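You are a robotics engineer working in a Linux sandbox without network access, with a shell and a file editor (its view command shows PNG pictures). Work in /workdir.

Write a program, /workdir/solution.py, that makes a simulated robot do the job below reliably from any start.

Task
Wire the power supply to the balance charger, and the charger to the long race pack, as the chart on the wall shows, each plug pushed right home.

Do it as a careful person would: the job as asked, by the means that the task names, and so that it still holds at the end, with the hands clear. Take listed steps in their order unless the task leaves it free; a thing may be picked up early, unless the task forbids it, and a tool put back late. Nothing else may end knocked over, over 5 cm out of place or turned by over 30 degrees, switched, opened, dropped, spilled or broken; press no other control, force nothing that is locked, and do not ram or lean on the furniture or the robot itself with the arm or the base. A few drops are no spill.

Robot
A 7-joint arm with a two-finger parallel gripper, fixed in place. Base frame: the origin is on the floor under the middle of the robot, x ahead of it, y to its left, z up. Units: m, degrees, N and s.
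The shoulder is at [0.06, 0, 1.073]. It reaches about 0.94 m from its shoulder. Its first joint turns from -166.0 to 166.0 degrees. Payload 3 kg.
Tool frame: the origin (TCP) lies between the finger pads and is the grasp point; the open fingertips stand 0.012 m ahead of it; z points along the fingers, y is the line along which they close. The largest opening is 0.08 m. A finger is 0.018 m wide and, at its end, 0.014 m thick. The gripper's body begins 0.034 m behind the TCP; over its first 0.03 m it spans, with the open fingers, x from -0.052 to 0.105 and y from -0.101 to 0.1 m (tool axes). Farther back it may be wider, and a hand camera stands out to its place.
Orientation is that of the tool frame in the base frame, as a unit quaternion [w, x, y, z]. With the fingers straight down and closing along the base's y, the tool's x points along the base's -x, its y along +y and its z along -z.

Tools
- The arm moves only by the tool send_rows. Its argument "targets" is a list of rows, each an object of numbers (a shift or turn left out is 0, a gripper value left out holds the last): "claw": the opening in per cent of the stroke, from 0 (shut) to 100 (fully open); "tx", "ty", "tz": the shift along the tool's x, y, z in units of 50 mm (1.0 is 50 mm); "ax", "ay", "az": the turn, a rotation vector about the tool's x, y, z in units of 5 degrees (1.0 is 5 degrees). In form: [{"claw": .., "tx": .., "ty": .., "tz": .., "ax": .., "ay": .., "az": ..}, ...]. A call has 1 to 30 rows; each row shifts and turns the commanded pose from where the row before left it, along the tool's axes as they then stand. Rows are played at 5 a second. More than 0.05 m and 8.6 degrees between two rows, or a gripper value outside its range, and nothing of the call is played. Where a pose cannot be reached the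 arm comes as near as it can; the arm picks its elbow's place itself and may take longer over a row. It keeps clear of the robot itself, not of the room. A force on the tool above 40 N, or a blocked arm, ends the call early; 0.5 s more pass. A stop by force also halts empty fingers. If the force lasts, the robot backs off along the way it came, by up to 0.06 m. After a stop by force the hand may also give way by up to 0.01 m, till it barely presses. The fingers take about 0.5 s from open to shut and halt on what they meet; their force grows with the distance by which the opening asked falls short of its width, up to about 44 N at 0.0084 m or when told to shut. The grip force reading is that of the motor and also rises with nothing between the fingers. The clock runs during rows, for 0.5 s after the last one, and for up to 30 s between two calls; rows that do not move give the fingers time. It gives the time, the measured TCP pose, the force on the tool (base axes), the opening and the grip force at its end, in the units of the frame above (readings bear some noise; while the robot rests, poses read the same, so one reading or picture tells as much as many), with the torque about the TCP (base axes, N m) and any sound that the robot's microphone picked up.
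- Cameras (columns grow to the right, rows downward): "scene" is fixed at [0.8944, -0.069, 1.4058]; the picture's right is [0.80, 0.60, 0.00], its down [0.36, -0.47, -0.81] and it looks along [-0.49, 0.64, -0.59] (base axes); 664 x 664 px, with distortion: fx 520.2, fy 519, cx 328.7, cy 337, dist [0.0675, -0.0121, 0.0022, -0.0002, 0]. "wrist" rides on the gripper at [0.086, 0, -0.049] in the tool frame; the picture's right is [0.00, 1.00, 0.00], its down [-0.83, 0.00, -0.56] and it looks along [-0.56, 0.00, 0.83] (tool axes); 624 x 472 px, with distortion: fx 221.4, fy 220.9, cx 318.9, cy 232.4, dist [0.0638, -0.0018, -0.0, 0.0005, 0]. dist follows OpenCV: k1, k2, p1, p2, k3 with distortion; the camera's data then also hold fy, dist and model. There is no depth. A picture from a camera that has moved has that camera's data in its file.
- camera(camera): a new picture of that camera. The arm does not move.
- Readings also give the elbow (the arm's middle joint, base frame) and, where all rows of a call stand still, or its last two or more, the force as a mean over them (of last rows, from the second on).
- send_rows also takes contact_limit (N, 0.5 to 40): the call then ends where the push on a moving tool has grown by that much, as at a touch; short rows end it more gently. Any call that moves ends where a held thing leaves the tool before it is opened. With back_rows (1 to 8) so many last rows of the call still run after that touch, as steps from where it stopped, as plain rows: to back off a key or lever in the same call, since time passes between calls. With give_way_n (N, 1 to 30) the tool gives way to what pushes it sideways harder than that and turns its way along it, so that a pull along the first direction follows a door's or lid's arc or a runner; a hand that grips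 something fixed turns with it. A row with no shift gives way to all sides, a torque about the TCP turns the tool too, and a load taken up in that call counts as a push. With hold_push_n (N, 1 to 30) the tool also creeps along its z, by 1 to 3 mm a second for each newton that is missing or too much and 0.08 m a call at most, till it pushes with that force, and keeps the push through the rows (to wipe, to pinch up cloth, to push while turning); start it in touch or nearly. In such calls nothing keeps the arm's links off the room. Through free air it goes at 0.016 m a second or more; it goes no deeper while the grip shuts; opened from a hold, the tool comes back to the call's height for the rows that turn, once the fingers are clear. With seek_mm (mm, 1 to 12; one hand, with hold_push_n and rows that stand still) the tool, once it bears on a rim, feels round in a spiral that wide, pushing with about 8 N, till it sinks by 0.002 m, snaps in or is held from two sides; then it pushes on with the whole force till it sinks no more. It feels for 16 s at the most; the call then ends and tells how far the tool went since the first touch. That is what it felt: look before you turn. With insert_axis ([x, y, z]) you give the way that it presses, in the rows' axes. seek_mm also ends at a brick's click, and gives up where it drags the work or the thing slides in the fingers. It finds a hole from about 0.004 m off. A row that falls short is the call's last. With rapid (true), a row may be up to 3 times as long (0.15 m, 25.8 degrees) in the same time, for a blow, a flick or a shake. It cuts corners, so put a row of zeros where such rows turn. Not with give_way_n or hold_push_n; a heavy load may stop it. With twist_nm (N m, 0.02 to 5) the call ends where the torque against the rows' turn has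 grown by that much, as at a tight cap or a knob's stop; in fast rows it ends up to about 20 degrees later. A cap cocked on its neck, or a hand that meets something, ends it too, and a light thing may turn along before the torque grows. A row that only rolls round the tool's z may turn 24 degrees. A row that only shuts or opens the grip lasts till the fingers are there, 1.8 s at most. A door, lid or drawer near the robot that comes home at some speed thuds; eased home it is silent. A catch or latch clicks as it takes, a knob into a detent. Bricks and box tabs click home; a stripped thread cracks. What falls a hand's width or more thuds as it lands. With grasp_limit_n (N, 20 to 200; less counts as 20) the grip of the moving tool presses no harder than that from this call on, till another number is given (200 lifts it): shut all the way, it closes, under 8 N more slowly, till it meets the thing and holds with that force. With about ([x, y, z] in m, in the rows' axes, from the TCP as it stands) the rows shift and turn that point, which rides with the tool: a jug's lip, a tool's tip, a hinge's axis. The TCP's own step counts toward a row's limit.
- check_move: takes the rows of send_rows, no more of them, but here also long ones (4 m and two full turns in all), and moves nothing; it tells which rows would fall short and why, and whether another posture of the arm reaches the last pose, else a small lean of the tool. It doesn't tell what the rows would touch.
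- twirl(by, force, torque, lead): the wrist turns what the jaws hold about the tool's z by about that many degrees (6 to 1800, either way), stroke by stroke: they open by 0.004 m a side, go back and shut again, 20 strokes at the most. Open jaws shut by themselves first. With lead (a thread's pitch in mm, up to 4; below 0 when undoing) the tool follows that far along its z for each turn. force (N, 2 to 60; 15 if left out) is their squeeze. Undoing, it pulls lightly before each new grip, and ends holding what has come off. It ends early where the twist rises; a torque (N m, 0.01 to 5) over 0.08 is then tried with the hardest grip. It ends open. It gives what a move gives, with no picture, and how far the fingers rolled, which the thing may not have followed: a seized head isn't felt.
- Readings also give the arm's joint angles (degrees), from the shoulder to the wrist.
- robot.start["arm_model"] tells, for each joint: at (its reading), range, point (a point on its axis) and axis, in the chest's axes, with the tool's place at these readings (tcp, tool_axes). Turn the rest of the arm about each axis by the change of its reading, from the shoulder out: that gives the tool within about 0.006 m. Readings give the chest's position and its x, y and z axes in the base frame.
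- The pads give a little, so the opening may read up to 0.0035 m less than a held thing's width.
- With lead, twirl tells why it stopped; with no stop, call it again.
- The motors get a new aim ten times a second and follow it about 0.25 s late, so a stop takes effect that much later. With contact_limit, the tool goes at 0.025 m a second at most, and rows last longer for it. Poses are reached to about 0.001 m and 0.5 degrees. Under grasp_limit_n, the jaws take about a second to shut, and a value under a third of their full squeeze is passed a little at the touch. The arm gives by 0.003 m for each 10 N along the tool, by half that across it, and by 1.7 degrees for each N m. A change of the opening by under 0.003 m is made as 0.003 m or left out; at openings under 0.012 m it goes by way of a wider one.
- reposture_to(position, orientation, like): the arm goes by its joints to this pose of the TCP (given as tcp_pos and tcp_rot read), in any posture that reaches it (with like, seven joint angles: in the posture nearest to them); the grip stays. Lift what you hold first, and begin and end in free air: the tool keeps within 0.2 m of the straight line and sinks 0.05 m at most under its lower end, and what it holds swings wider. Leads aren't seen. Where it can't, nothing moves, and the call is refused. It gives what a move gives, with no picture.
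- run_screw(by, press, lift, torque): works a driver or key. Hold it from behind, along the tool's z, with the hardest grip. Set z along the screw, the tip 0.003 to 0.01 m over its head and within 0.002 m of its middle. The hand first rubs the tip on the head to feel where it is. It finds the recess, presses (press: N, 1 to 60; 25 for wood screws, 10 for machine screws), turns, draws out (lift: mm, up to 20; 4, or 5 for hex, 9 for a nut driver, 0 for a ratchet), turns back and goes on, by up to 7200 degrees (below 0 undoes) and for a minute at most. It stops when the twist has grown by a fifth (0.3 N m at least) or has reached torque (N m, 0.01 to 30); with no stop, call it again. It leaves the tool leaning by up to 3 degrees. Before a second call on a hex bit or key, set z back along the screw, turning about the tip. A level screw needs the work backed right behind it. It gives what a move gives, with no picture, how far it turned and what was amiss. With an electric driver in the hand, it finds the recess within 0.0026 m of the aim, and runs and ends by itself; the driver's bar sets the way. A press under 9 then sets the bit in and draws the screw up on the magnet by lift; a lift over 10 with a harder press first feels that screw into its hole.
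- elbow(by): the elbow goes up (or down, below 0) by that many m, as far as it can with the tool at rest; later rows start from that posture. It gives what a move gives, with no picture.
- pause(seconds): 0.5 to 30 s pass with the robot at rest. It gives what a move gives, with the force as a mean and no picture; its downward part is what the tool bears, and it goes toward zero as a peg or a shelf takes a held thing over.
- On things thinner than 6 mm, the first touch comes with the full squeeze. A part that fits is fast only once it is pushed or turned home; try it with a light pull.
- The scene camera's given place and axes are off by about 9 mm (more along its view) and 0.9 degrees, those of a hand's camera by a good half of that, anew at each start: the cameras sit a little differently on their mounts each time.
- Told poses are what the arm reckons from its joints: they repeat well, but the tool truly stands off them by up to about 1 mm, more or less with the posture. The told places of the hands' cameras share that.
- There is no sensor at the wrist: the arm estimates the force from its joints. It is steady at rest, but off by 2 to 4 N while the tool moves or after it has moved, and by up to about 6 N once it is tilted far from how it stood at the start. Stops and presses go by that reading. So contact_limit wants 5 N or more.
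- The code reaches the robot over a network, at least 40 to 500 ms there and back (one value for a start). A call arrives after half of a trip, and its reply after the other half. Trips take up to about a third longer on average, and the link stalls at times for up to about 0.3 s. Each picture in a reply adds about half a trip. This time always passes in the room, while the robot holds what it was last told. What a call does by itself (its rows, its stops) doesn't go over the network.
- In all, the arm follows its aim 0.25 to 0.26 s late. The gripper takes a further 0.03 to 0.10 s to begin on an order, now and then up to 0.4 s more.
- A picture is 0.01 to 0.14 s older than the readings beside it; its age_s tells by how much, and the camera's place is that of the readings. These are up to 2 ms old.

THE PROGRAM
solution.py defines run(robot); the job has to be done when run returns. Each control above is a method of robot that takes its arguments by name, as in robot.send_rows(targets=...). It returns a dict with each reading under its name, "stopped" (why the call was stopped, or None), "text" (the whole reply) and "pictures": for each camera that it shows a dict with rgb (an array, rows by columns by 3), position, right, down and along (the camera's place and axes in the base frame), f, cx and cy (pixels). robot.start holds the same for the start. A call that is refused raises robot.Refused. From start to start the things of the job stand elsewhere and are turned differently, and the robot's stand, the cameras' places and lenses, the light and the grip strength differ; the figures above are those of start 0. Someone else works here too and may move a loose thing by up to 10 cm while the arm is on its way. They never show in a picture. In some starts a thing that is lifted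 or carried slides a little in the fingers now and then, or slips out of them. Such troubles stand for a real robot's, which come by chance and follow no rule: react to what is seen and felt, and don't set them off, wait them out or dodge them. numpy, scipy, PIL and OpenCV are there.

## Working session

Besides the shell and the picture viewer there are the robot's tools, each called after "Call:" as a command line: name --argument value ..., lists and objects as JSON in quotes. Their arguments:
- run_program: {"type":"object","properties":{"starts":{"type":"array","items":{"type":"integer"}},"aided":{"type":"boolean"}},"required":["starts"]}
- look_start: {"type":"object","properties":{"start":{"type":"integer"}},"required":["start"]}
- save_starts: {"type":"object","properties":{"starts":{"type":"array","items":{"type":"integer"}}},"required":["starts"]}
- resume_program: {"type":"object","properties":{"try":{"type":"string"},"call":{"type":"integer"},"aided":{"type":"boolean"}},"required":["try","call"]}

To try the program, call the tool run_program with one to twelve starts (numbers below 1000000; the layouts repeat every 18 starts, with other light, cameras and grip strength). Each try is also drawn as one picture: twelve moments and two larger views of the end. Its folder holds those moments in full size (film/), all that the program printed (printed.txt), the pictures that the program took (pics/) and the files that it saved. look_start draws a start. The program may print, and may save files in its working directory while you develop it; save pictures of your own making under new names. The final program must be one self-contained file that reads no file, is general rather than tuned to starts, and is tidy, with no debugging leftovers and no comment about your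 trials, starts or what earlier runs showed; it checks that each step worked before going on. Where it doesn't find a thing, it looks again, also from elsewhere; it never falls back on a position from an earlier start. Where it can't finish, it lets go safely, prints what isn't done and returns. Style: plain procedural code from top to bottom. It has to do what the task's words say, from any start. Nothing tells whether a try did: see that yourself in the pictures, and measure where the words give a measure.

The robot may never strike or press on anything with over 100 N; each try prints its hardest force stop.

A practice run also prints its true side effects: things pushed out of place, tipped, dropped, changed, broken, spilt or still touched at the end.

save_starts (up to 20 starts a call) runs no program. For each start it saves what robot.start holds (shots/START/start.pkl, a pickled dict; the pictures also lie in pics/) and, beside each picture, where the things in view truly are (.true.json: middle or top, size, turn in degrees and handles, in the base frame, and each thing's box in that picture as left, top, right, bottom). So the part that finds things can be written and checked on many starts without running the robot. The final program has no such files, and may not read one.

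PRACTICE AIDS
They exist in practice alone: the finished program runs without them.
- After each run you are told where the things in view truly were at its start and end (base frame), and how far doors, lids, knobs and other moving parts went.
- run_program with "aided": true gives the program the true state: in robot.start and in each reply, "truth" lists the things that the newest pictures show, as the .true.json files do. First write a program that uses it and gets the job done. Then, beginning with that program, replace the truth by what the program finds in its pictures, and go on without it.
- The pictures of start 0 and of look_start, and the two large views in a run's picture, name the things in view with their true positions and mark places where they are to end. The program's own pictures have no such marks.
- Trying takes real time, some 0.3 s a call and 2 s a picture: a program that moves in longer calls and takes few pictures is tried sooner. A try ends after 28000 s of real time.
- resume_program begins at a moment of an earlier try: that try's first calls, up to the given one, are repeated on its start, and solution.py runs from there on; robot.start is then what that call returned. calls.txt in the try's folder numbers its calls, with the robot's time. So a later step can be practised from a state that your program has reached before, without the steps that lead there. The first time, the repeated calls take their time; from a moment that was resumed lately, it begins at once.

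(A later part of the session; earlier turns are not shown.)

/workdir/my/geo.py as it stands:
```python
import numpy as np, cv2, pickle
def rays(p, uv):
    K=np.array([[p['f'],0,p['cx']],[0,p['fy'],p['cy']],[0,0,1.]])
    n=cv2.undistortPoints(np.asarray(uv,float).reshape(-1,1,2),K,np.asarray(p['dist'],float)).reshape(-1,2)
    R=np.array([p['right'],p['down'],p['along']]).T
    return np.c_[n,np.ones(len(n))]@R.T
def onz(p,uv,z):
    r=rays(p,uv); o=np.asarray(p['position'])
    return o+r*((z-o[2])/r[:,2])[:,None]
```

```bash
cd /workdir; find runs/003_start4 -type f | head -60; cat runs/003_start4/calls.txt; grep '^go' runs/003_start4/printed.txt; cat > my/sheet.py <<'EOF'
import sys, numpy as np
from PIL import Image, ImageDraw
def sheet(ims,out,cols=3,scale=1,labels=None):
    ims=[Image.fromarray(i) if isinstance(i,np.ndarray) else Image.open(i).convert('RGB') for i in ims]
    w=max(i.width for i in ims);h=max(i.height for i in ims)
    w=int(w*scale);h=int(h*scale)
    S=Image.new('RGB',(w*cols,h*((len(ims)+cols-1)//cols)))
    for k,i in enumerate(ims):
        i=i.resize((int(i.width*scale),int(i.height*scale)),Image.BICUBIC)
        if labels: ImageDraw.Draw(i).text((3,3),str(labels[k]),fill=(255,255,0))
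        S.paste(i,(w*(k%cols),h*(k//cols)))
    S.save(out)
if __name__=='__main__':
    sheet(sys.argv[4:],sys.argv[1],int(sys.argv[2]),float(sys.argv[3]),[s.split('/')[-1] for s in sys.argv[4:]])
EOF
python3 my/sheet.py my/z.png 3 1 runs/003_start4/pics/*wrist.png
```

```text
runs/003_start4/film/11_31s.png
runs/003_start4/film/09_27s.png
runs/003_start4/film/04_10s.png
runs/003_start4/film/07_21s.png
runs/003_start4/film/06_16s.png
runs/003_start4/film/05_16s.png
runs/003_start4/film/02_5s.png
runs/003_start4/film/08_21s.png
runs/003_start4/film/01_5s.png
runs/003_start4/film/00_0s.png
runs/003_start4/film/03_10s.png
runs/003_start4/film/10_27s.png
runs/003_start4/calls.txt
runs/003_start4/solution.py
runs/003_start4/printed.txt
runs/003_start4/pics/007_wrist.png
runs/003_start4/pics/005_wrist.json
runs/003_start4/pics/020_wrist.png
runs/003_start4/pics/000_scene.png
runs/003_start4/pics/009_wrist.png
runs/003_start4/pics/007_wrist.json
runs/003_start4/pics/000_wrist.json
runs/003_start4/pics/000_scene.json
runs/003_start4/pics/005_wrist.png
runs/003_start4/pics/025_wrist.json
runs/003_start4/pics/027_wrist.json
runs/003_start4/pics/017_wrist.json
runs/003_start4/pics/022_wrist.json
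runs/003_start4/pics/000_wrist.png
runs/003_start4/pics/002_wrist.png
runs/003_start4/pics/025_wrist.png
runs/003_start4/pics/009_wrist.json
runs/003_start4/pics/027_wrist.png
runs/003_start4/pics/012_wrist.json
runs/003_start4/pics/020_wrist.json
runs/003_start4/pics/012_wrist.png
runs/003_start4/pics/002_wrist.json
runs/003_start4/pics/015_wrist.json
runs/003_start4/pics/022_wrist.png
runs/003_start4/pics/017_wrist.png
runs/003_start4/pics/015_wrist.png
runs/003_start4/log.pkl
runs/003_start4/film.png
1 2.8 s send_rows
2 3.2 s camera
3 5.3 s send_rows
4 5.6 s camera
5 7.5 s send_rows
6 7.9 s camera
7 10.0 s send_rows
8 10.4 s camera
9 12.5 s send_rows
10 12.9 s camera
11 15.8 s send_rows
12 16.1 s camera
13 18.2 s send_rows
14 18.6 s camera
15 21.1 s send_rows
16 21.4 s camera
17 25.4 s send_rows
18 25.8 s camera
19 27.3 s send_rows
20 27.7 s camera
21 30.0 s send_rows
22 30.3 s camera
go [0.5, 0.25, 1.05] err [ 0.0004 -0.0009 -0.0007] [ 0.11 -0.11  0.  ] [] None 1.1825551986694336
go [0.5, 0.25, 1.0] err [-0.0004  0.0003  0.0007] [-0.11  0.09 -0.03] [] None 1.19390869140625
go [0.535, 0.25, 0.9] err [ 0.0003 -0.0003 -0.0001] [-0.03 -0.02  0.11] [] None 1.0135231018066406
go [0.535, 0.25, 0.83] err [-0.0004  0.001   0.0002] [ 0.11 -0.23 -0.23] [] None 0.922527551651001
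go [0.535, 0.25, 0.83] err [ 0.0002 -0.0005  0.    ] [-0.17  0.19  0.13] [] None 1.543161153793335
go [0.535, 0.25, 0.83] err [0.0001 0.0007 0.0005] [ 0.14  0.08 -0.02] [] None 2.184171199798584
go [0.535, 0.25, 0.8] err [ 0.0003  0.0002 -0.0004] [-0.23  0.    0.34] [] None 1.6620140075683594
go [0.535, 0.45, 0.83] err [ 0.0007 -0.0002  0.0013] [ 0.11  0.23 -0.46] [] None 1.1300461292266846
go [0.535, 0.05, 0.83] err [ 0.0008 -0.0009 -0.0009] [ 0.23 -0.23 -0.11] [] None 2.1657097339630127
go [0.5, 0.05, 0.8] err [-0.0001 -0.0009  0.0002] [-0.23  0.23  0.46] [] None 0.6882200241088867
go [0.5, 0.05, 0.85] err [-0.0003  0.0011  0.0003] [ 0.15 -0.5  -0.07] [] None 1.1885175704956055
```

View /workdir/my/z.png

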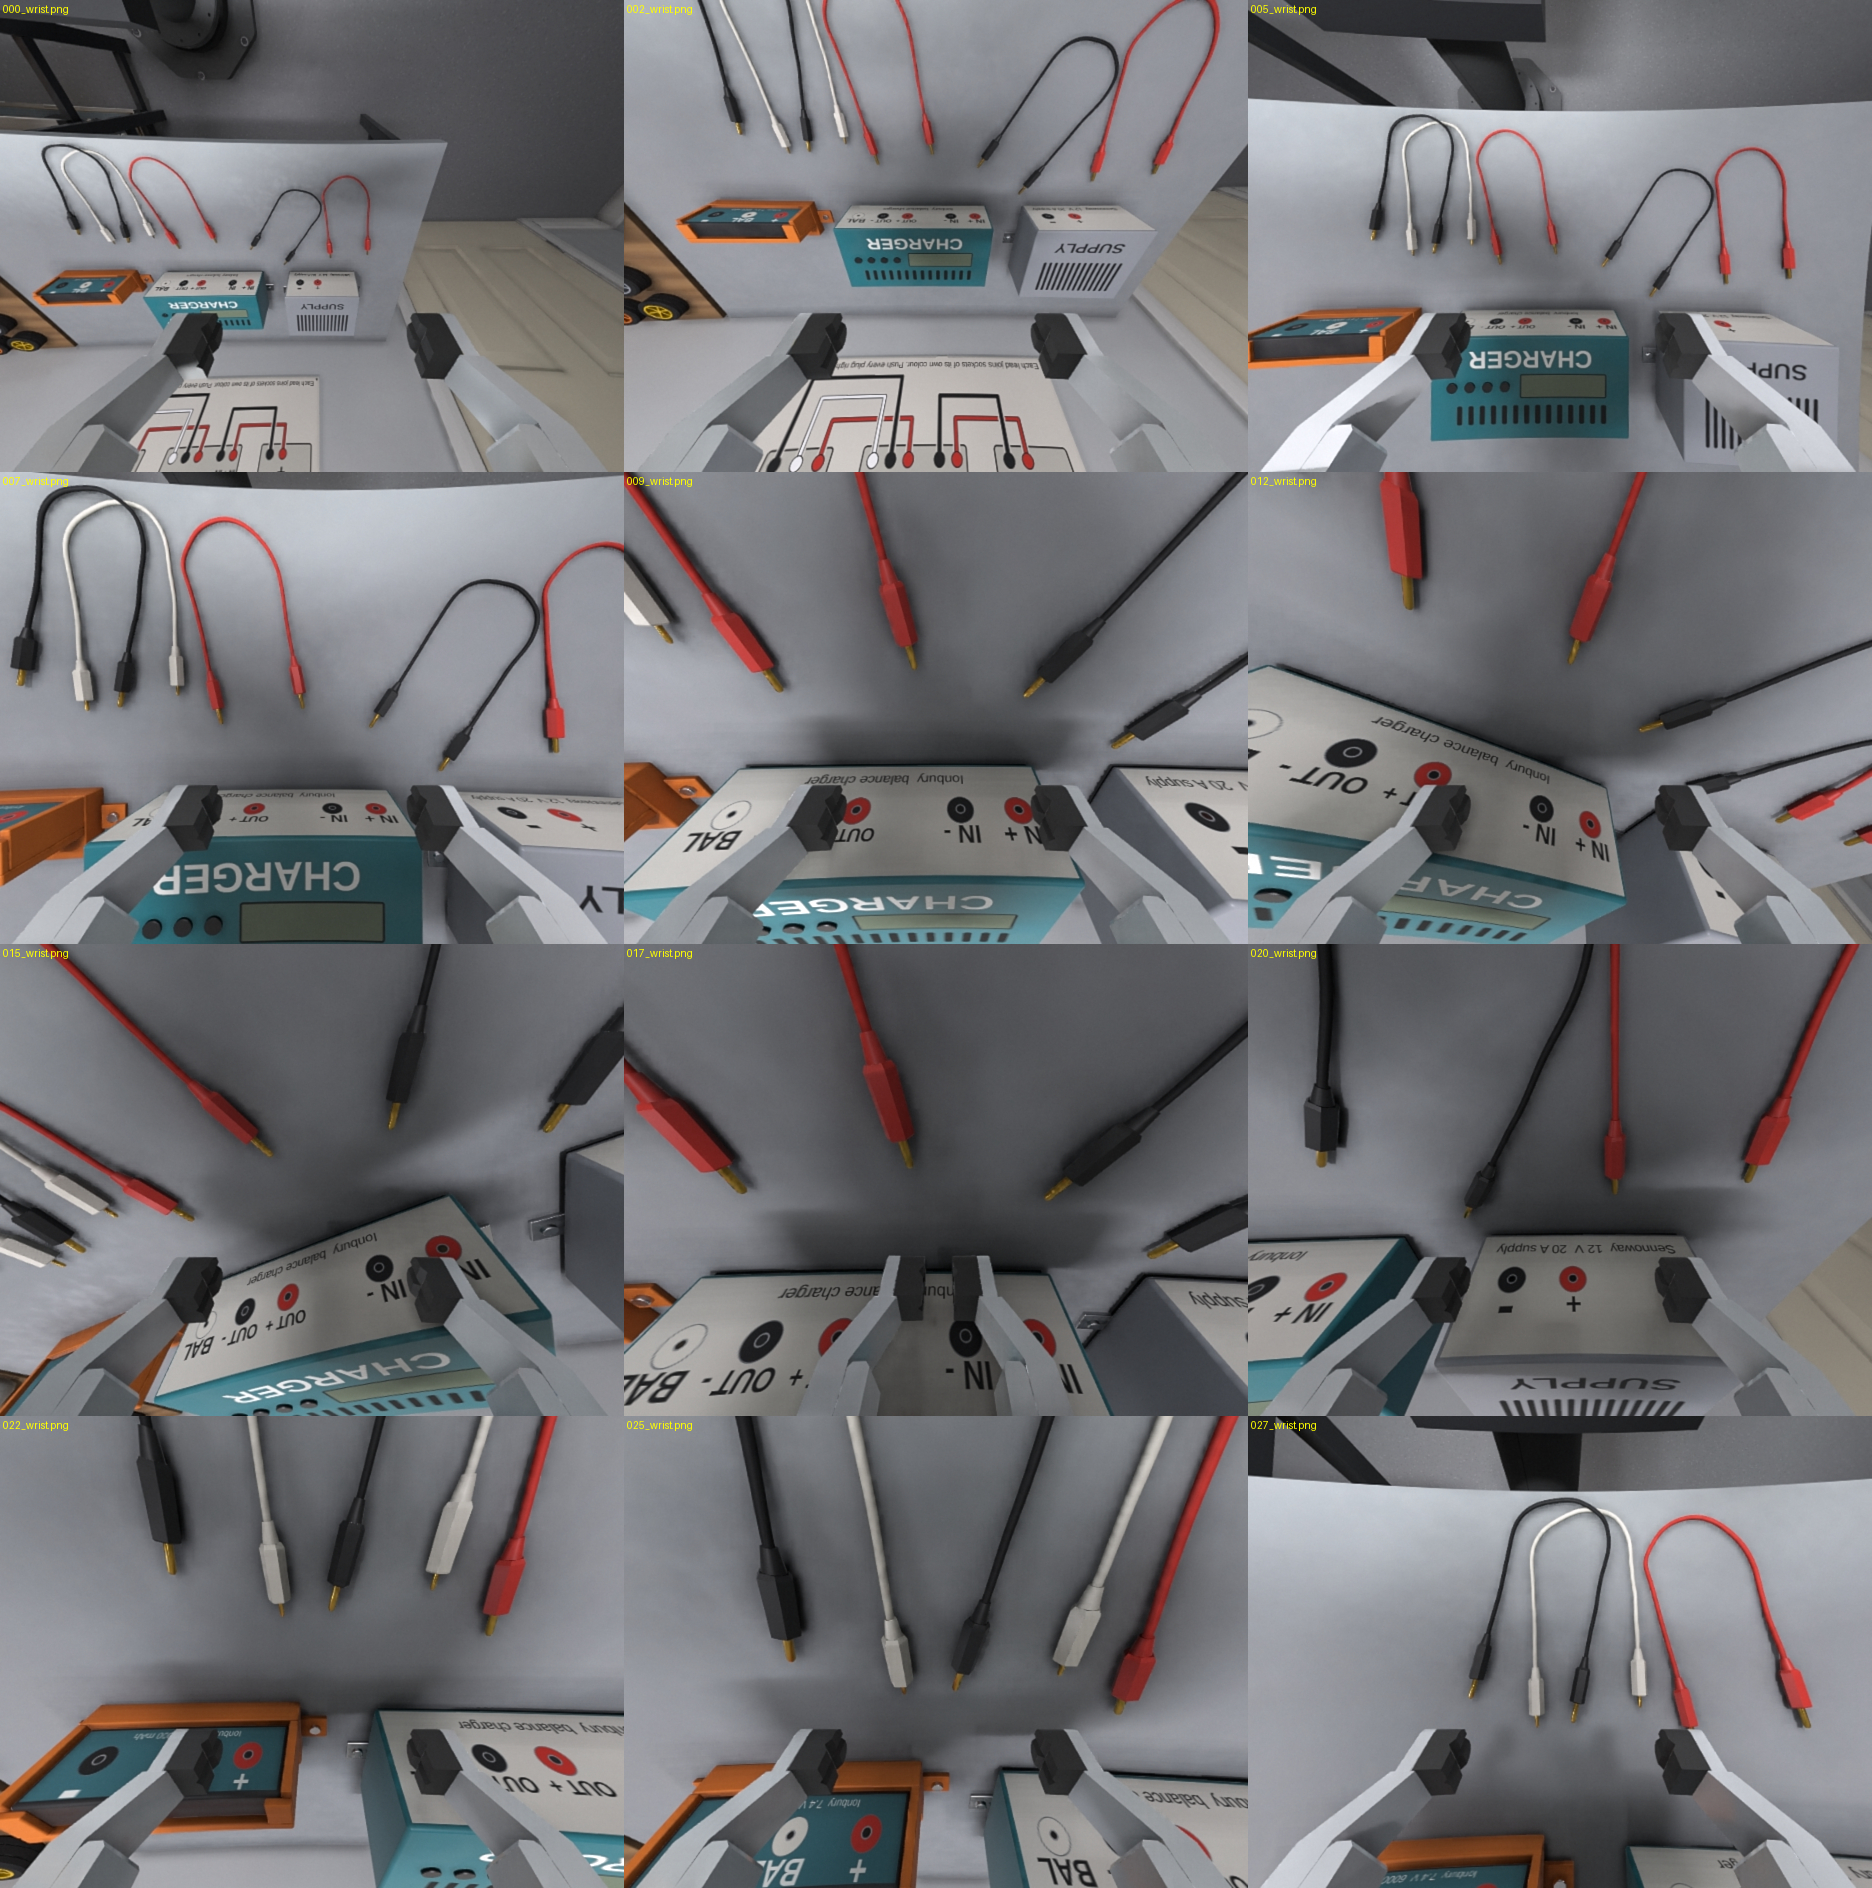

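```bash
cd /workdir; cat >> my/geo.py <<'EOF'
def proj(p,X):
    R=np.array([p['right'],p['down'],p['along']])
    c=(np.asarray(X)-p['position'])@R.T
    x=c[...,0]/c[...,2];y=c[...,1]/c[...,2]
    k1,k2,p1,p2,k3=p['dist']; r=x*x+y*y
    g=1+k1*r+k2*r*r+k3*r**3
    return np.stack([p['cx']+p['f']*(x*g+2*p1*x*y+p2*(r+2*x*x)),p['cy']+p['fy']*(y*g+p1*(r+2*y*y)+2*p2*x*y)],-1)
def rect(p,o,a,b,w,h,s):
    i,j=np.meshgrid(np.arange(w),np.arange(h))
    X=np.array(o)+s*i[...,None]*np.array(a)+s*j[...,None]*np.array(b)
    uv=proj(p,X).astype(np.float32)
    return cv2.remap(p['rgb'],uv[...,0],uv[...,1],cv2.INTER_CUBIC)
EOF
python3 -c "
import sys; sys.path.insert(0,'my')
from geo import *
from sheet import sheet
from scipy.spatial.transform import Rotation as Rot
L=pickle.load(open('runs/003_start4/log.pkl','rb'))
print({k:v for k,v in L[3].items() if k not in ('pictures','truth')})
print({k:v for k,v in L[3]['pictures']['wrist'].items() if k!='rgb'})
print(L[3]['truth'])
ims=[rect(L[i]['pictures']['wrist'],[0.587,0.56,0.84],[0,-1,0],[0,0,-1],1800,250,0.0004) for i in (3,4,5,6,7,8,9)]
sheet(ims,'my/z.png',1)
"
```

```text
{'stopped': None, 'text': 'taken', 'taken': ''}
{'position': array([0.4498, 0.2517, 0.8788]), 'right': array([0.0024, 1.    , 0.0019]), 'down': array([ 0.8292, -0.0031,  0.5589]), 'along': array([ 5.589e-01,  3.000e-04, -8.292e-01]), 'f': 221.4, 'cx': 318.9, 'cy': 232.4, 'fy': 220.9, 'dist': array([ 0.0638, -0.0018, -0.    ,  0.0005,  0.    ]), 'model': 'radial', 'age_s': 0.045}
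[{'name': 'red charging lead', 'centre': [0.416, 0.511, 0.753], 'corners': [[0.363, 0.529, 0.752], [0.37, 0.478, 0.752], [0.497, 0.479, 0.755], [0.487, 0.562, 0.755]], 'top_z': 0.755}, {'name': 'red lead plug', 'centre': [0.516, 0.566, 0.755], 'size': [0.012, 0.011, 0.045], 'yaw': -83.0, 'tilt': 90, 'foot_top_z': [0.75, 0.761]}, {'name': 'red lead plug', 'centre': [0.526, 0.482, 0.755], 'size': [0.012, 0.011, 0.045], 'yaw': -83.0, 'tilt': 90, 'foot_top_z': [0.75, 0.761]}, {'name': 'black charging lead', 'centre': [0.438, 0.408, 0.753], 'corners': [[0.384, 0.402, 0.752], [0.481, 0.332, 0.755], [0.525, 0.403, 0.755], [0.415, 0.461, 0.752]], 'top_z': 0.755}, {'name': 'black lead plug', 'centre': [0.55, 0.388, 0.755], 'size': [0.012, 0.011, 0.045], 'yaw': -122.0, 'tilt': 90, 'foot_top_z': [0.75, 0.761]}, {'name': 'black lead plug', 'centre': [0.506, 0.316, 0.755], 'size': [0.012, 0.011, 0.045], 'yaw': -122.0, 'tilt': 90, 'foot_top_z': [0.75, 0.761]}, {'name': 'red charging lead', 'centre': [0.388, 0.17, 0.753], 'corners': [[0.334, 0.184, 0.752], [0.344, 0.133, 0.752], [0.471, 0.144, 0.755], [0.455, 0.226, 0.755]], 'top_z': 0.755}, {'name': 'red lead plug', 'centre': [0.484, 0.232, 0.755], 'size': [0.012, 0.011, 0.045], 'yaw': -79.0, 'tilt': 90, 'foot_top_z': [0.75, 0.761]}, {'name': 'red lead plug', 'centre': [0.5, 0.149, 0.755], 'size': [0.012, 0.011, 0.045], 'yaw': -79.0, 'tilt': 90, 'foot_top_z': [0.75, 0.761]}, {'name': 'white charging lead', 'centre': [0.379, 0.066, 0.753], 'corners': [[0.328, 0.098, 0.752], [0.339, 0.032, 0.752], [0.463, 0.027, 0.755], [0.447, 0.112, 0.755]], 'top_z': 0.755}, {'name': 'white lead plug', 'centre': [0.474, 0.112, 0.755], 'size': [0.012, 0.011, 0.039], 'yaw': -90.0, 'tilt': 90, 'foot_top_z': [0.75, 0.761]}, {'name': 'white lead plug', 'centre':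 [0.489, 0.028, 0.755], 'size': [0.012, 0.011, 0.039], 'yaw': -87.0, 'tilt': 90, 'foot_top_z': [0.75, 0.761]}, {'name': 'black charging lead', 'centre': [0.37, 0.044, 0.753], 'corners': [[0.32, 0.02, 0.753], [0.435, -0.013, 0.755], [0.454, 0.068, 0.755], [0.331, 0.085, 0.755]], 'top_z': 0.755}, {'name': 'black lead plug', 'centre': [0.483, 0.062, 0.755], 'size': [0.012, 0.011, 0.045], 'yaw': -102.0, 'tilt': 90, 'foot_top_z': [0.75, 0.761]}, {'name': 'black lead plug', 'centre': [0.463, -0.02, 0.755], 'size': [0.012, 0.011, 0.045], 'yaw': -103.0, 'tilt': 90, 'foot_top_z': [0.75, 0.761]}]
```

View /workdir/my/z.png

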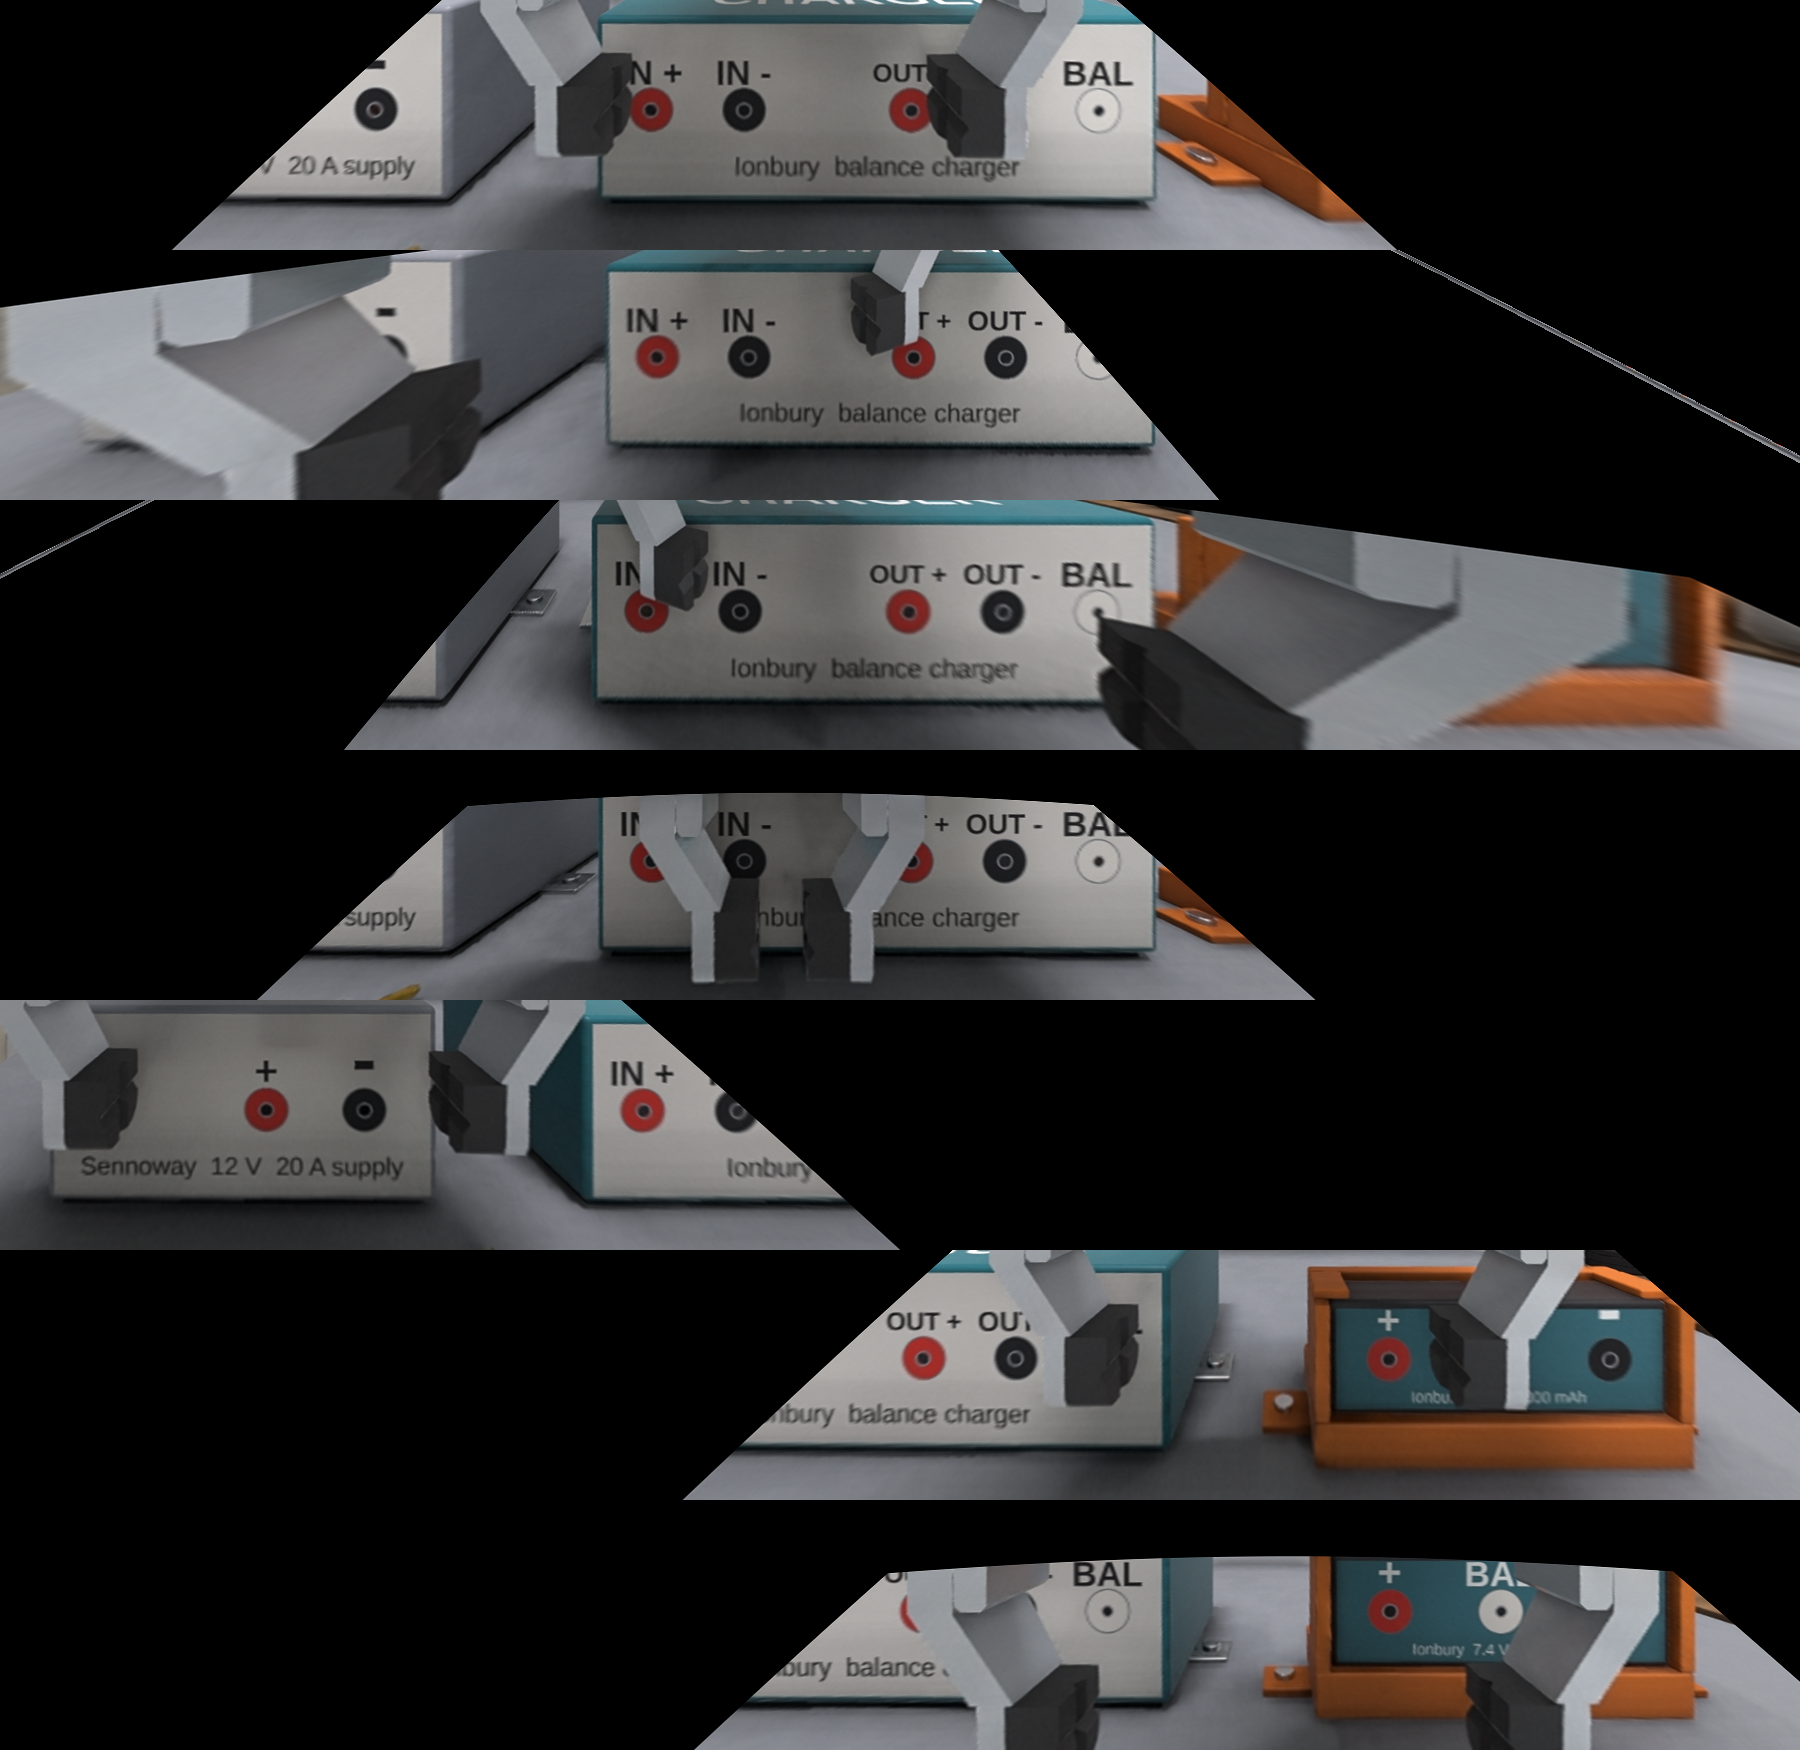

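```bash
cd /workdir; cat > my/ba0.py <<'EOF'
import sys; sys.path.insert(0,'my')
from geo import *
from scipy.spatial.transform import Rotation as Rot
from scipy.optimize import least_squares
L=[l['pictures']['wrist'] for l in pickle.load(open('runs/003_start4/log.pkl','rb'))]
def fix(p,d):
    R=np.array([p['right'],p['down'],p['along']]).T
    q=dict(p); q['position']=p['position']+R@d[:3]
    R=R@Rot.from_rotvec(d[3:6]).as_matrix()
    q['right'],q['down'],q['along']=R.T
    return q
S=0.00025
def tmpl(col):
    n=44 if col!='w' else 26
    r=np.hypot(*np.mgrid[-n:n+1,-n:n+1])*S
    st=lambda a:np.clip((r-a)/0.0008+.5,0,1)
    if col=='r': return (st(0.0028)-st(0.009)).astype('f4')
    if col=='k': return (st(0.009)+0.3*(st(0.002)-st(0.003))).astype('f4')
    return st(0.002).astype('f4')
def find(p,X,col,rng=0.012):
    t=tmpl(col); n=len(t)//2+int(rng/S)
    a=np.array([0,-1.,0]);b=np.array([0,0,-1.])
    im=rect(p,X-n*S*(a+b),a,b,2*n+1,2*n+1,S).astype('f4')
    ch=im[...,0]-im[...,1] if col=='r' else im[...,1]
    c=cv2.matchTemplate(ch,t,cv2.TM_CCOEFF_NORMED)
    j,i=np.unravel_index(c[1:-1,1:-1].argmax(),(len(c)-2,)*2);i+=1;j+=1
    di=.5*(c[j,i-1]-c[j,i+1])/(c[j,i-1]-2*c[j,i]+c[j,i+1]);dj=.5*(c[j-1,i]-c[j+1,i])/(c[j-1,i]-2*c[j,i]+c[j+1,i])
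    m=len(c)//2
    return proj(p,X+S*((i+di-m)*a+(j+dj-m)*b)),c[j,i]
ys=[0.56-0.0004*u for u in (266,364,650,744,911,1004,1098,1389,1500,1609)]
cols='rkrkrkwrwk'
X=np.array([[0.587,y,0.796] for y in ys]); d=np.zeros(6)
for it in range(3):
    obs=[]
    for k,p in enumerate(L):
        q=fix(p,d)
        for s in range(10):
            uv=proj(q,X[s])
            if not(10<uv[0]<614 and 10<uv[1]<462) or np.linalg.norm(X[s]-p['position'])>0.28: continue
            uv,sc=find(q,X[s],cols[s],0.012 if it==0 else 0.003)
            if sc>0.88: obs.append((k,s,uv,sc))
    def res(v):
        qs=[fix(p,v[:6]) for p in L]
        return np.concatenate([proj(qs[k],v[6+3*s:9+3*s])-uv for k,s,uv,_ in obs]+[v[:3]/0.01*0.2,v[3:6]/0.02*0.2,(v[6:]-X.ravel())*10])
    r=least_squares(res,np.r_[d,X.ravel()],loss='soft_l1',f_scale=0.3,x_scale=0.001)
    d=r.x[:6];X=r.x[6:].reshape(-1,3)
    print(len(obs),d[:3].round(4),np.degrees(d[3:]).round(2),np.sqrt((r.fun[:2*len(obs)]**2).mean()))
print(X.round(4)); print(np.linalg.norm(np.diff(X,axis=0),axis=1).round(4))
for o,e in zip(obs,r.fun[:2*len(obs)].reshape(-1,2)): print(o[0],o[1],round(o[3],2),e.round(2))
EOF
python3 my/ba0.py
```

```text
27 [ 0.0016 -0.0004  0.0029] [ 0.04  0.32 -0.32] 0.13166027905981534
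27 [ 0.0017 -0.0006  0.0031] [-0.    0.31 -0.32] 0.12949579642356976
27 [ 0.0017 -0.0006  0.0031] [ 0.01  0.3  -0.31] 0.12871126585304804
[[ 0.5861  0.4564  0.7947]
 [ 0.5907  0.4167  0.7918]
 [ 0.5912  0.3037  0.7915]
 [ 0.5912  0.2656  0.7915]
 [ 0.5911  0.1977  0.7917]
 [ 0.5913  0.1597  0.7917]
 [ 0.5911  0.1217  0.7918]
 [ 0.5916  0.0065  0.7917]
 [ 0.5878 -0.0366  0.7929]
 [ 0.5887 -0.0803  0.7935]]
[0.0401 0.113  0.0381 0.0679 0.0381 0.038  0.1152 0.0432 0.0438]
2 1 0.96 [-0.05 -0.03]
2 2 0.91 [0.17 0.1 ]
2 3 0.96 [ 0.14 -0.01]
2 4 0.91 [ 0.31 -0.09]
3 1 0.98 [-0.    0.35]
3 2 0.94 [0.01 0.09]
3 3 0.96 [-0.12  0.1 ]
3 4 0.91 [-0.19  0.2 ]
3 6 0.95 [-0.17  0.26]
4 2 0.94 [-0.09  0.04]
4 3 0.96 [ 0.01 -0.04]
4 5 0.97 [-0.03  0.05]
5 3 0.96 [-0.   -0.05]
5 4 0.94 [0.08 0.05]
5 5 0.97 [-0.11  0.25]
6 5 0.97 [ 0.11 -0.06]
6 6 0.96 [ 0.08 -0.06]
7 0 0.92 [-0. -0.]
7 1 0.98 [ 0.02 -0.26]
7 2 0.94 [-0.07 -0.39]
8 4 0.94 [-0.03 -0.15]
8 5 0.98 [ 0.02 -0.12]
8 7 0.96 [-0.01 -0.  ]
8 9 0.9 [ 0. -0.]
9 6 0.96 [ 0.06 -0.13]
9 7 0.97 [0.01 0.  ]
9 8 0.94 [ 0. -0.]
```

```bash
cd /workdir; cat > my/head0.py <<'EOF'
import numpy as np, pickle, time
from scipy.spatial.transform import Rotation as Rot

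def pose(r):
    w,x,y,z=r['tcp_rot']
    return np.array(r['tcp_pos']), Rot.from_quat([x,y,z,w]).as_matrix()
def hand(yaw,tilt=0):
    a=np.radians(yaw)
    R=np.array([[-np.cos(a),-np.sin(a),0],[-np.sin(a),np.cos(a),0],[0,0,-1]]).T
    return R@Rot.from_rotvec([0,-np.radians(tilt),0]).as_matrix()
def rows(p0,R0,p1,R1,step=0.03,turn=7):
    rv=Rot.from_matrix(R0.T@R1).as_rotvec()
    n=max(1,int(np.ceil(max(np.linalg.norm(p1-p0)/step,np.degrees(np.linalg.norm(rv))/turn))))
    out=[]
    for i in range(n):
        R=R0@Rot.from_rotvec(rv*i/n).as_matrix()
        t=R.T@(p1-p0)/n/0.05; a=np.degrees(rv)/n/5
        out.append(dict(tx=t[0],ty=t[1],tz=t[2],ax=a[0],ay=a[1],az=a[2]))
    return out
class B: pass
def setup(robot):
    b=B(); b.last=robot.start; b.log=[]
    def show(tag):
        r=b.last
        print(tag,r['time_s'],r['tcp_pos'],r['tcp_rot'],'F',r['force'],'M',r['moment'],'w',r['grip_width'],r['grip_force'],r['stopped'],[l for l in r['text'].split('\n') if l.split(':')[0] not in ('time_s','tcp_pos','tcp_rot','force','moment','grip_width','grip_force','joint angles','elbow','chest position','chest axes') and not l.startswith('joints allow')])
    def go(p,R,claw=None,step=0.03,tag='go',**kw):
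        rs=rows(*pose(b.last),np.array(p),R,step)
        if claw is not None: rs[0]['claw']=claw
        for i in range(0,len(rs),30):
            b.last=robot.send_rows(targets=rs[i:i+30],**kw)
        show(tag)
    def send(rs,tag='send',**kw):
        b.last=robot.send_rows(targets=rs,**kw); show(tag)
    def pic(c='wrist'):
        r=robot.camera(camera=c); b.log.append((c,r,b.last)); return r
    def plugs():
        return [t for t in pic('scene')['truth'] if 'plug' in t['name']]
    b.go,b.send,b.pic,b.plugs=go,send,pic,plugs
    return b
EOF
cat my/head0.py > solution.py; cat >> solution.py <<'EOF'
def run(robot):
    b=setup(robot)
    for k,sy in ((0,0.4567),(1,0.3037),(2,0.4167),(3,0.2656)):
        P=b.plugs()
        print([(t['name'][:3],t['centre'],t['yaw'],t['tilt']) for t in P])
        t=P[k]; yaw=t['yaw']+90; d=np.array([np.cos(np.radians(yaw)),np.sin(np.radians(yaw)),0])
        c=np.array(t['centre'])-0.009*d
        b.go([c[0],c[1],0.86],hand(yaw),28)
        b.go([c[0],c[1],0.785],hand(yaw)); b.pic()
        b.go([c[0],c[1],0.757],hand(yaw),step=0.003,contact_limit=5,tag='touch')
        b.go([c[0],c[1],0.763],hand(yaw)); b.pic()
        b.send([dict(claw=0)],'shut'); b.pic()
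        b.go([c[0],c[1],0.82],hand(yaw)); b.pic()
        z=0.792+0.0075
        b.go([0.591-0.045,sy,z],hand(0))
        b.go([0.591-0.038,sy,z],hand(0)); b.pic()
        print([(t['name'][:3],t['centre'],t['yaw'],t['tilt']) for t in b.plugs()][k])
        b.go([0.591-0.030,sy,z],hand(0),step=0.002,contact_limit=8,tag='in')
        for x in (0.027,0.024,0.021,0.018,0.016,0.014,0.012):
            b.go([0.591-x,sy,z],hand(0),step=0.001,contact_limit=30,tag='in%.3f'%x)
        b.pic()
        print([(t['name'][:3],t['centre'],t['yaw'],t['tilt']) for t in b.plugs()][k])
        b.send([dict(claw=25)],'open'); b.pic()
        p,R=pose(b.last)
        b.go(p+[0,0,0.03],R); b.go(p+[-0.03,0,0.08],R); b.pic()
    print([(t['name'][:3],t['centre'],t['yaw'],t['tilt']) for t in b.plugs()])
    pickle.dump(b.log,open('log.pkl','wb'))
EOF
```

```text
(no output)
```

Call:
run_program --starts '[4]' --aided true

```text
start 4: the program ran to its end; ended at 194 s after 129 calls; force stops 10, the hardest at 51 N; side effects: none; picture: runs/004_start4/film.png
truly, at the start (base frame, m): red charging lead middle [0.416, 0.511, 0.753]; red lead plug middle [0.516, 0.566, 0.755], turned -83.0 degrees; red lead plug middle [0.526, 0.482, 0.755], turned -83.0 degrees; black charging lead middle [0.438, 0.408, 0.753]; black lead plug middle [0.55, 0.388, 0.755], turned -122.0 degrees; black lead plug middle [0.506, 0.316, 0.755], turned -122.0 degrees; red charging lead middle [0.388, 0.17, 0.753]; red lead plug middle [0.484, 0.232, 0.755], turned -79.0 degrees; red lead plug middle [0.5, 0.149, 0.755], turned -79.0 degrees; white charging lead middle [0.379, 0.066, 0.753]; white lead plug middle [0.474, 0.112, 0.755], turned -90.0 degrees; white lead plug middle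 [0.489, 0.028, 0.755], turned -87.0 degrees; black charging lead middle [0.37, 0.044, 0.753]; black lead plug middle [0.483, 0.062, 0.755], turned -102.0 degrees; black lead plug middle [0.463, -0.02, 0.755], turned -103.0 degrees
truly, at the end (base frame, m): red charging lead middle [0.477, 0.436, 0.755]; red lead plug middle [0.561, 0.471, 0.758], turned 135.0 degrees; red lead plug middle [0.561, 0.491, 0.755], turned 117.0 degrees; black charging lead middle [0.467, 0.312, 0.763]; black lead plug middle [0.555, 0.39, 0.755], turned -79.0 degrees; black lead plug middle [0.583, 0.264, 0.792], turned -90.0 degrees; red charging lead middle [0.388, 0.17, 0.753]; red lead plug middle [0.484, 0.232, 0.755], turned -79.0 degrees; red lead plug middle [0.5, 0.149, 0.755], turned -79.0 degrees; white charging lead middle [0.379, 0.066, 0.753]; white lead plug middle [0.474, 0.112, 0.755], turned -90.0 degrees; white lead plug middle [0.489, 0.028, 0.755], turned -87.0 degrees; black charging lead middle [0.37, 0.044, 0.753]; black lead plug middle [0.483, 0.062, 0.755], turned -102.0 degrees; black lead plug middle [0.463, -0.02, 0.755], turned -103.0 degrees
 M [0.05, -0.15, -0.01] w 0.011 36.5 None ['stops so far: 10, the hardest at 51 N']
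('bla', [0.561, 0.265, 0.793], -90.0, 91)
in 172.9 [0.561, 0.2647, 0.7993] [-0.003, 0.001, 1.0, 0.001] F [-2.3, -2.8, -1.0] M [0.1, 0.01, -0.13] w 0.011 36.3 None ['stops so far: 10, the hardest at 51 N']
in0.027 174.6 [0.5628, 0.2647, 0.7991] [-0.002, 0.0, 1.0, -0.002] F [-5.3, -5.2, -1.6] M [0.05, -0.08, -0.14] w 0.011 36.0 None ['stops so far: 10, the hardest at 51 N']
in0.024 176.5 [0.5676, 0.2647, 0.7992] [-0.003, 0.0, 1.0, -0.001] F [-4.1, -6.3, -1.7] M [0.17, -0.03, -0.2] w 0.011 36.3 None ['stops so far: 10, the hardest at 51 N']
in0.021 177.9 [0.5685, 0.2649, 0.7988] [0.001, 0.004, 1.0, -0.002] F [-7.3, -9.0, -1.7] M [0.12, -0.04, -0.27] w 0.011 36.1 None ['stops so far: 10, the hardest at 51 N']
in0.018 179.8 [0.5708, 0.2646, 0.7989] [0.0, -0.003, 1.0, 0.001] F [-14.2, -11.4, -2.7] M [0.03, -0.03, -0.22] w 0.011 36.0 None ['stops so far: 10, the hardest at 51 N']
in0.016 181.9 [0.575, 0.2645, 0.7994] [-0.003, 0.003, 1.0, 0.001] F [-11.5, -11.8, -1.1] M [0.08, 0.01, -0.27] w 0.011 36.2 None ['heard: snap', 'stops so far: 10, the hardest at 51 N']
in0.014 183.4 [0.5749, 0.2645, 0.7993] [0.001, 0.001, 1.0, -0.001] F [-21.0, -17.3, 3.4] M [-0.05, -0.11, -0.34] w 0.011 35.9 None ['stops so far: 10, the hardest at 51 N']
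in0.012 185.3 [0.575, 0.2646, 0.7993] [-0.001, 0.0, 1.0, -0.003] F [-29.9, -18.4, 5.1] M [-0.09, -0.1, -0.35] w 0.011 36.2 None ['stops so far: 10, the hardest at 51 N']
('bla', [0.584, 0.264, 0.792], -91.0, 90)
open 188.6 [0.575, 0.2643, 0.7993] [-0.001, 0.0, 1.0, -0.003] F [-1.3, -1.2, 0.2] M [0.01, -0.24, -0.02] w 0.0198 0.1 None ['mean force: [-1.22, -1.31, 0.2]', 'stops so far: 10, the hardest at 51 N']
go 190.7 [0.5811, 0.2722, 0.8285] [0.002, -0.005, 1.0, 0.006] F [-8.3, -1.4, -6.2] M [0.3, 0.05, -0.23] w 0.0198 0.1 None ['stops so far: 10, the hardest at 51 N']
go 192.1 [0.5478, 0.2636, 0.8828] [0.003, -0.003, 1.0, -0.004] F [-0.8, -1.0, 0.0] M [0.02, -0.08, 0.04] w 0.0198 0.1 None ['stops so far: 10, the hardest at 51 N']
[('red', [0.561, 0.471, 0.758], 135.0, 72), ('red', [0.561, 0.491, 0.755], 117.0, 90), ('bla', [0.555, 0.39, 0.755], -79.0, 90), ('bla', [0.583, 0.264, 0.792], -90.0, 90), ('red', [0.484, 0.232, 0.755], -79.0, 90), ('red', [0.5, 0.149, 0.755], -79.0, 90), ('whi', [0.474, 0.112, 0.755], -90.0, 90), ('whi', [0.489, 0.028, 0.755], -87.0, 90), ('bla', [0.483, 0.062, 0.755], -102.0, 90), ('bla', [0.463, -0.02, 0.755], -103.0, 90)]
```

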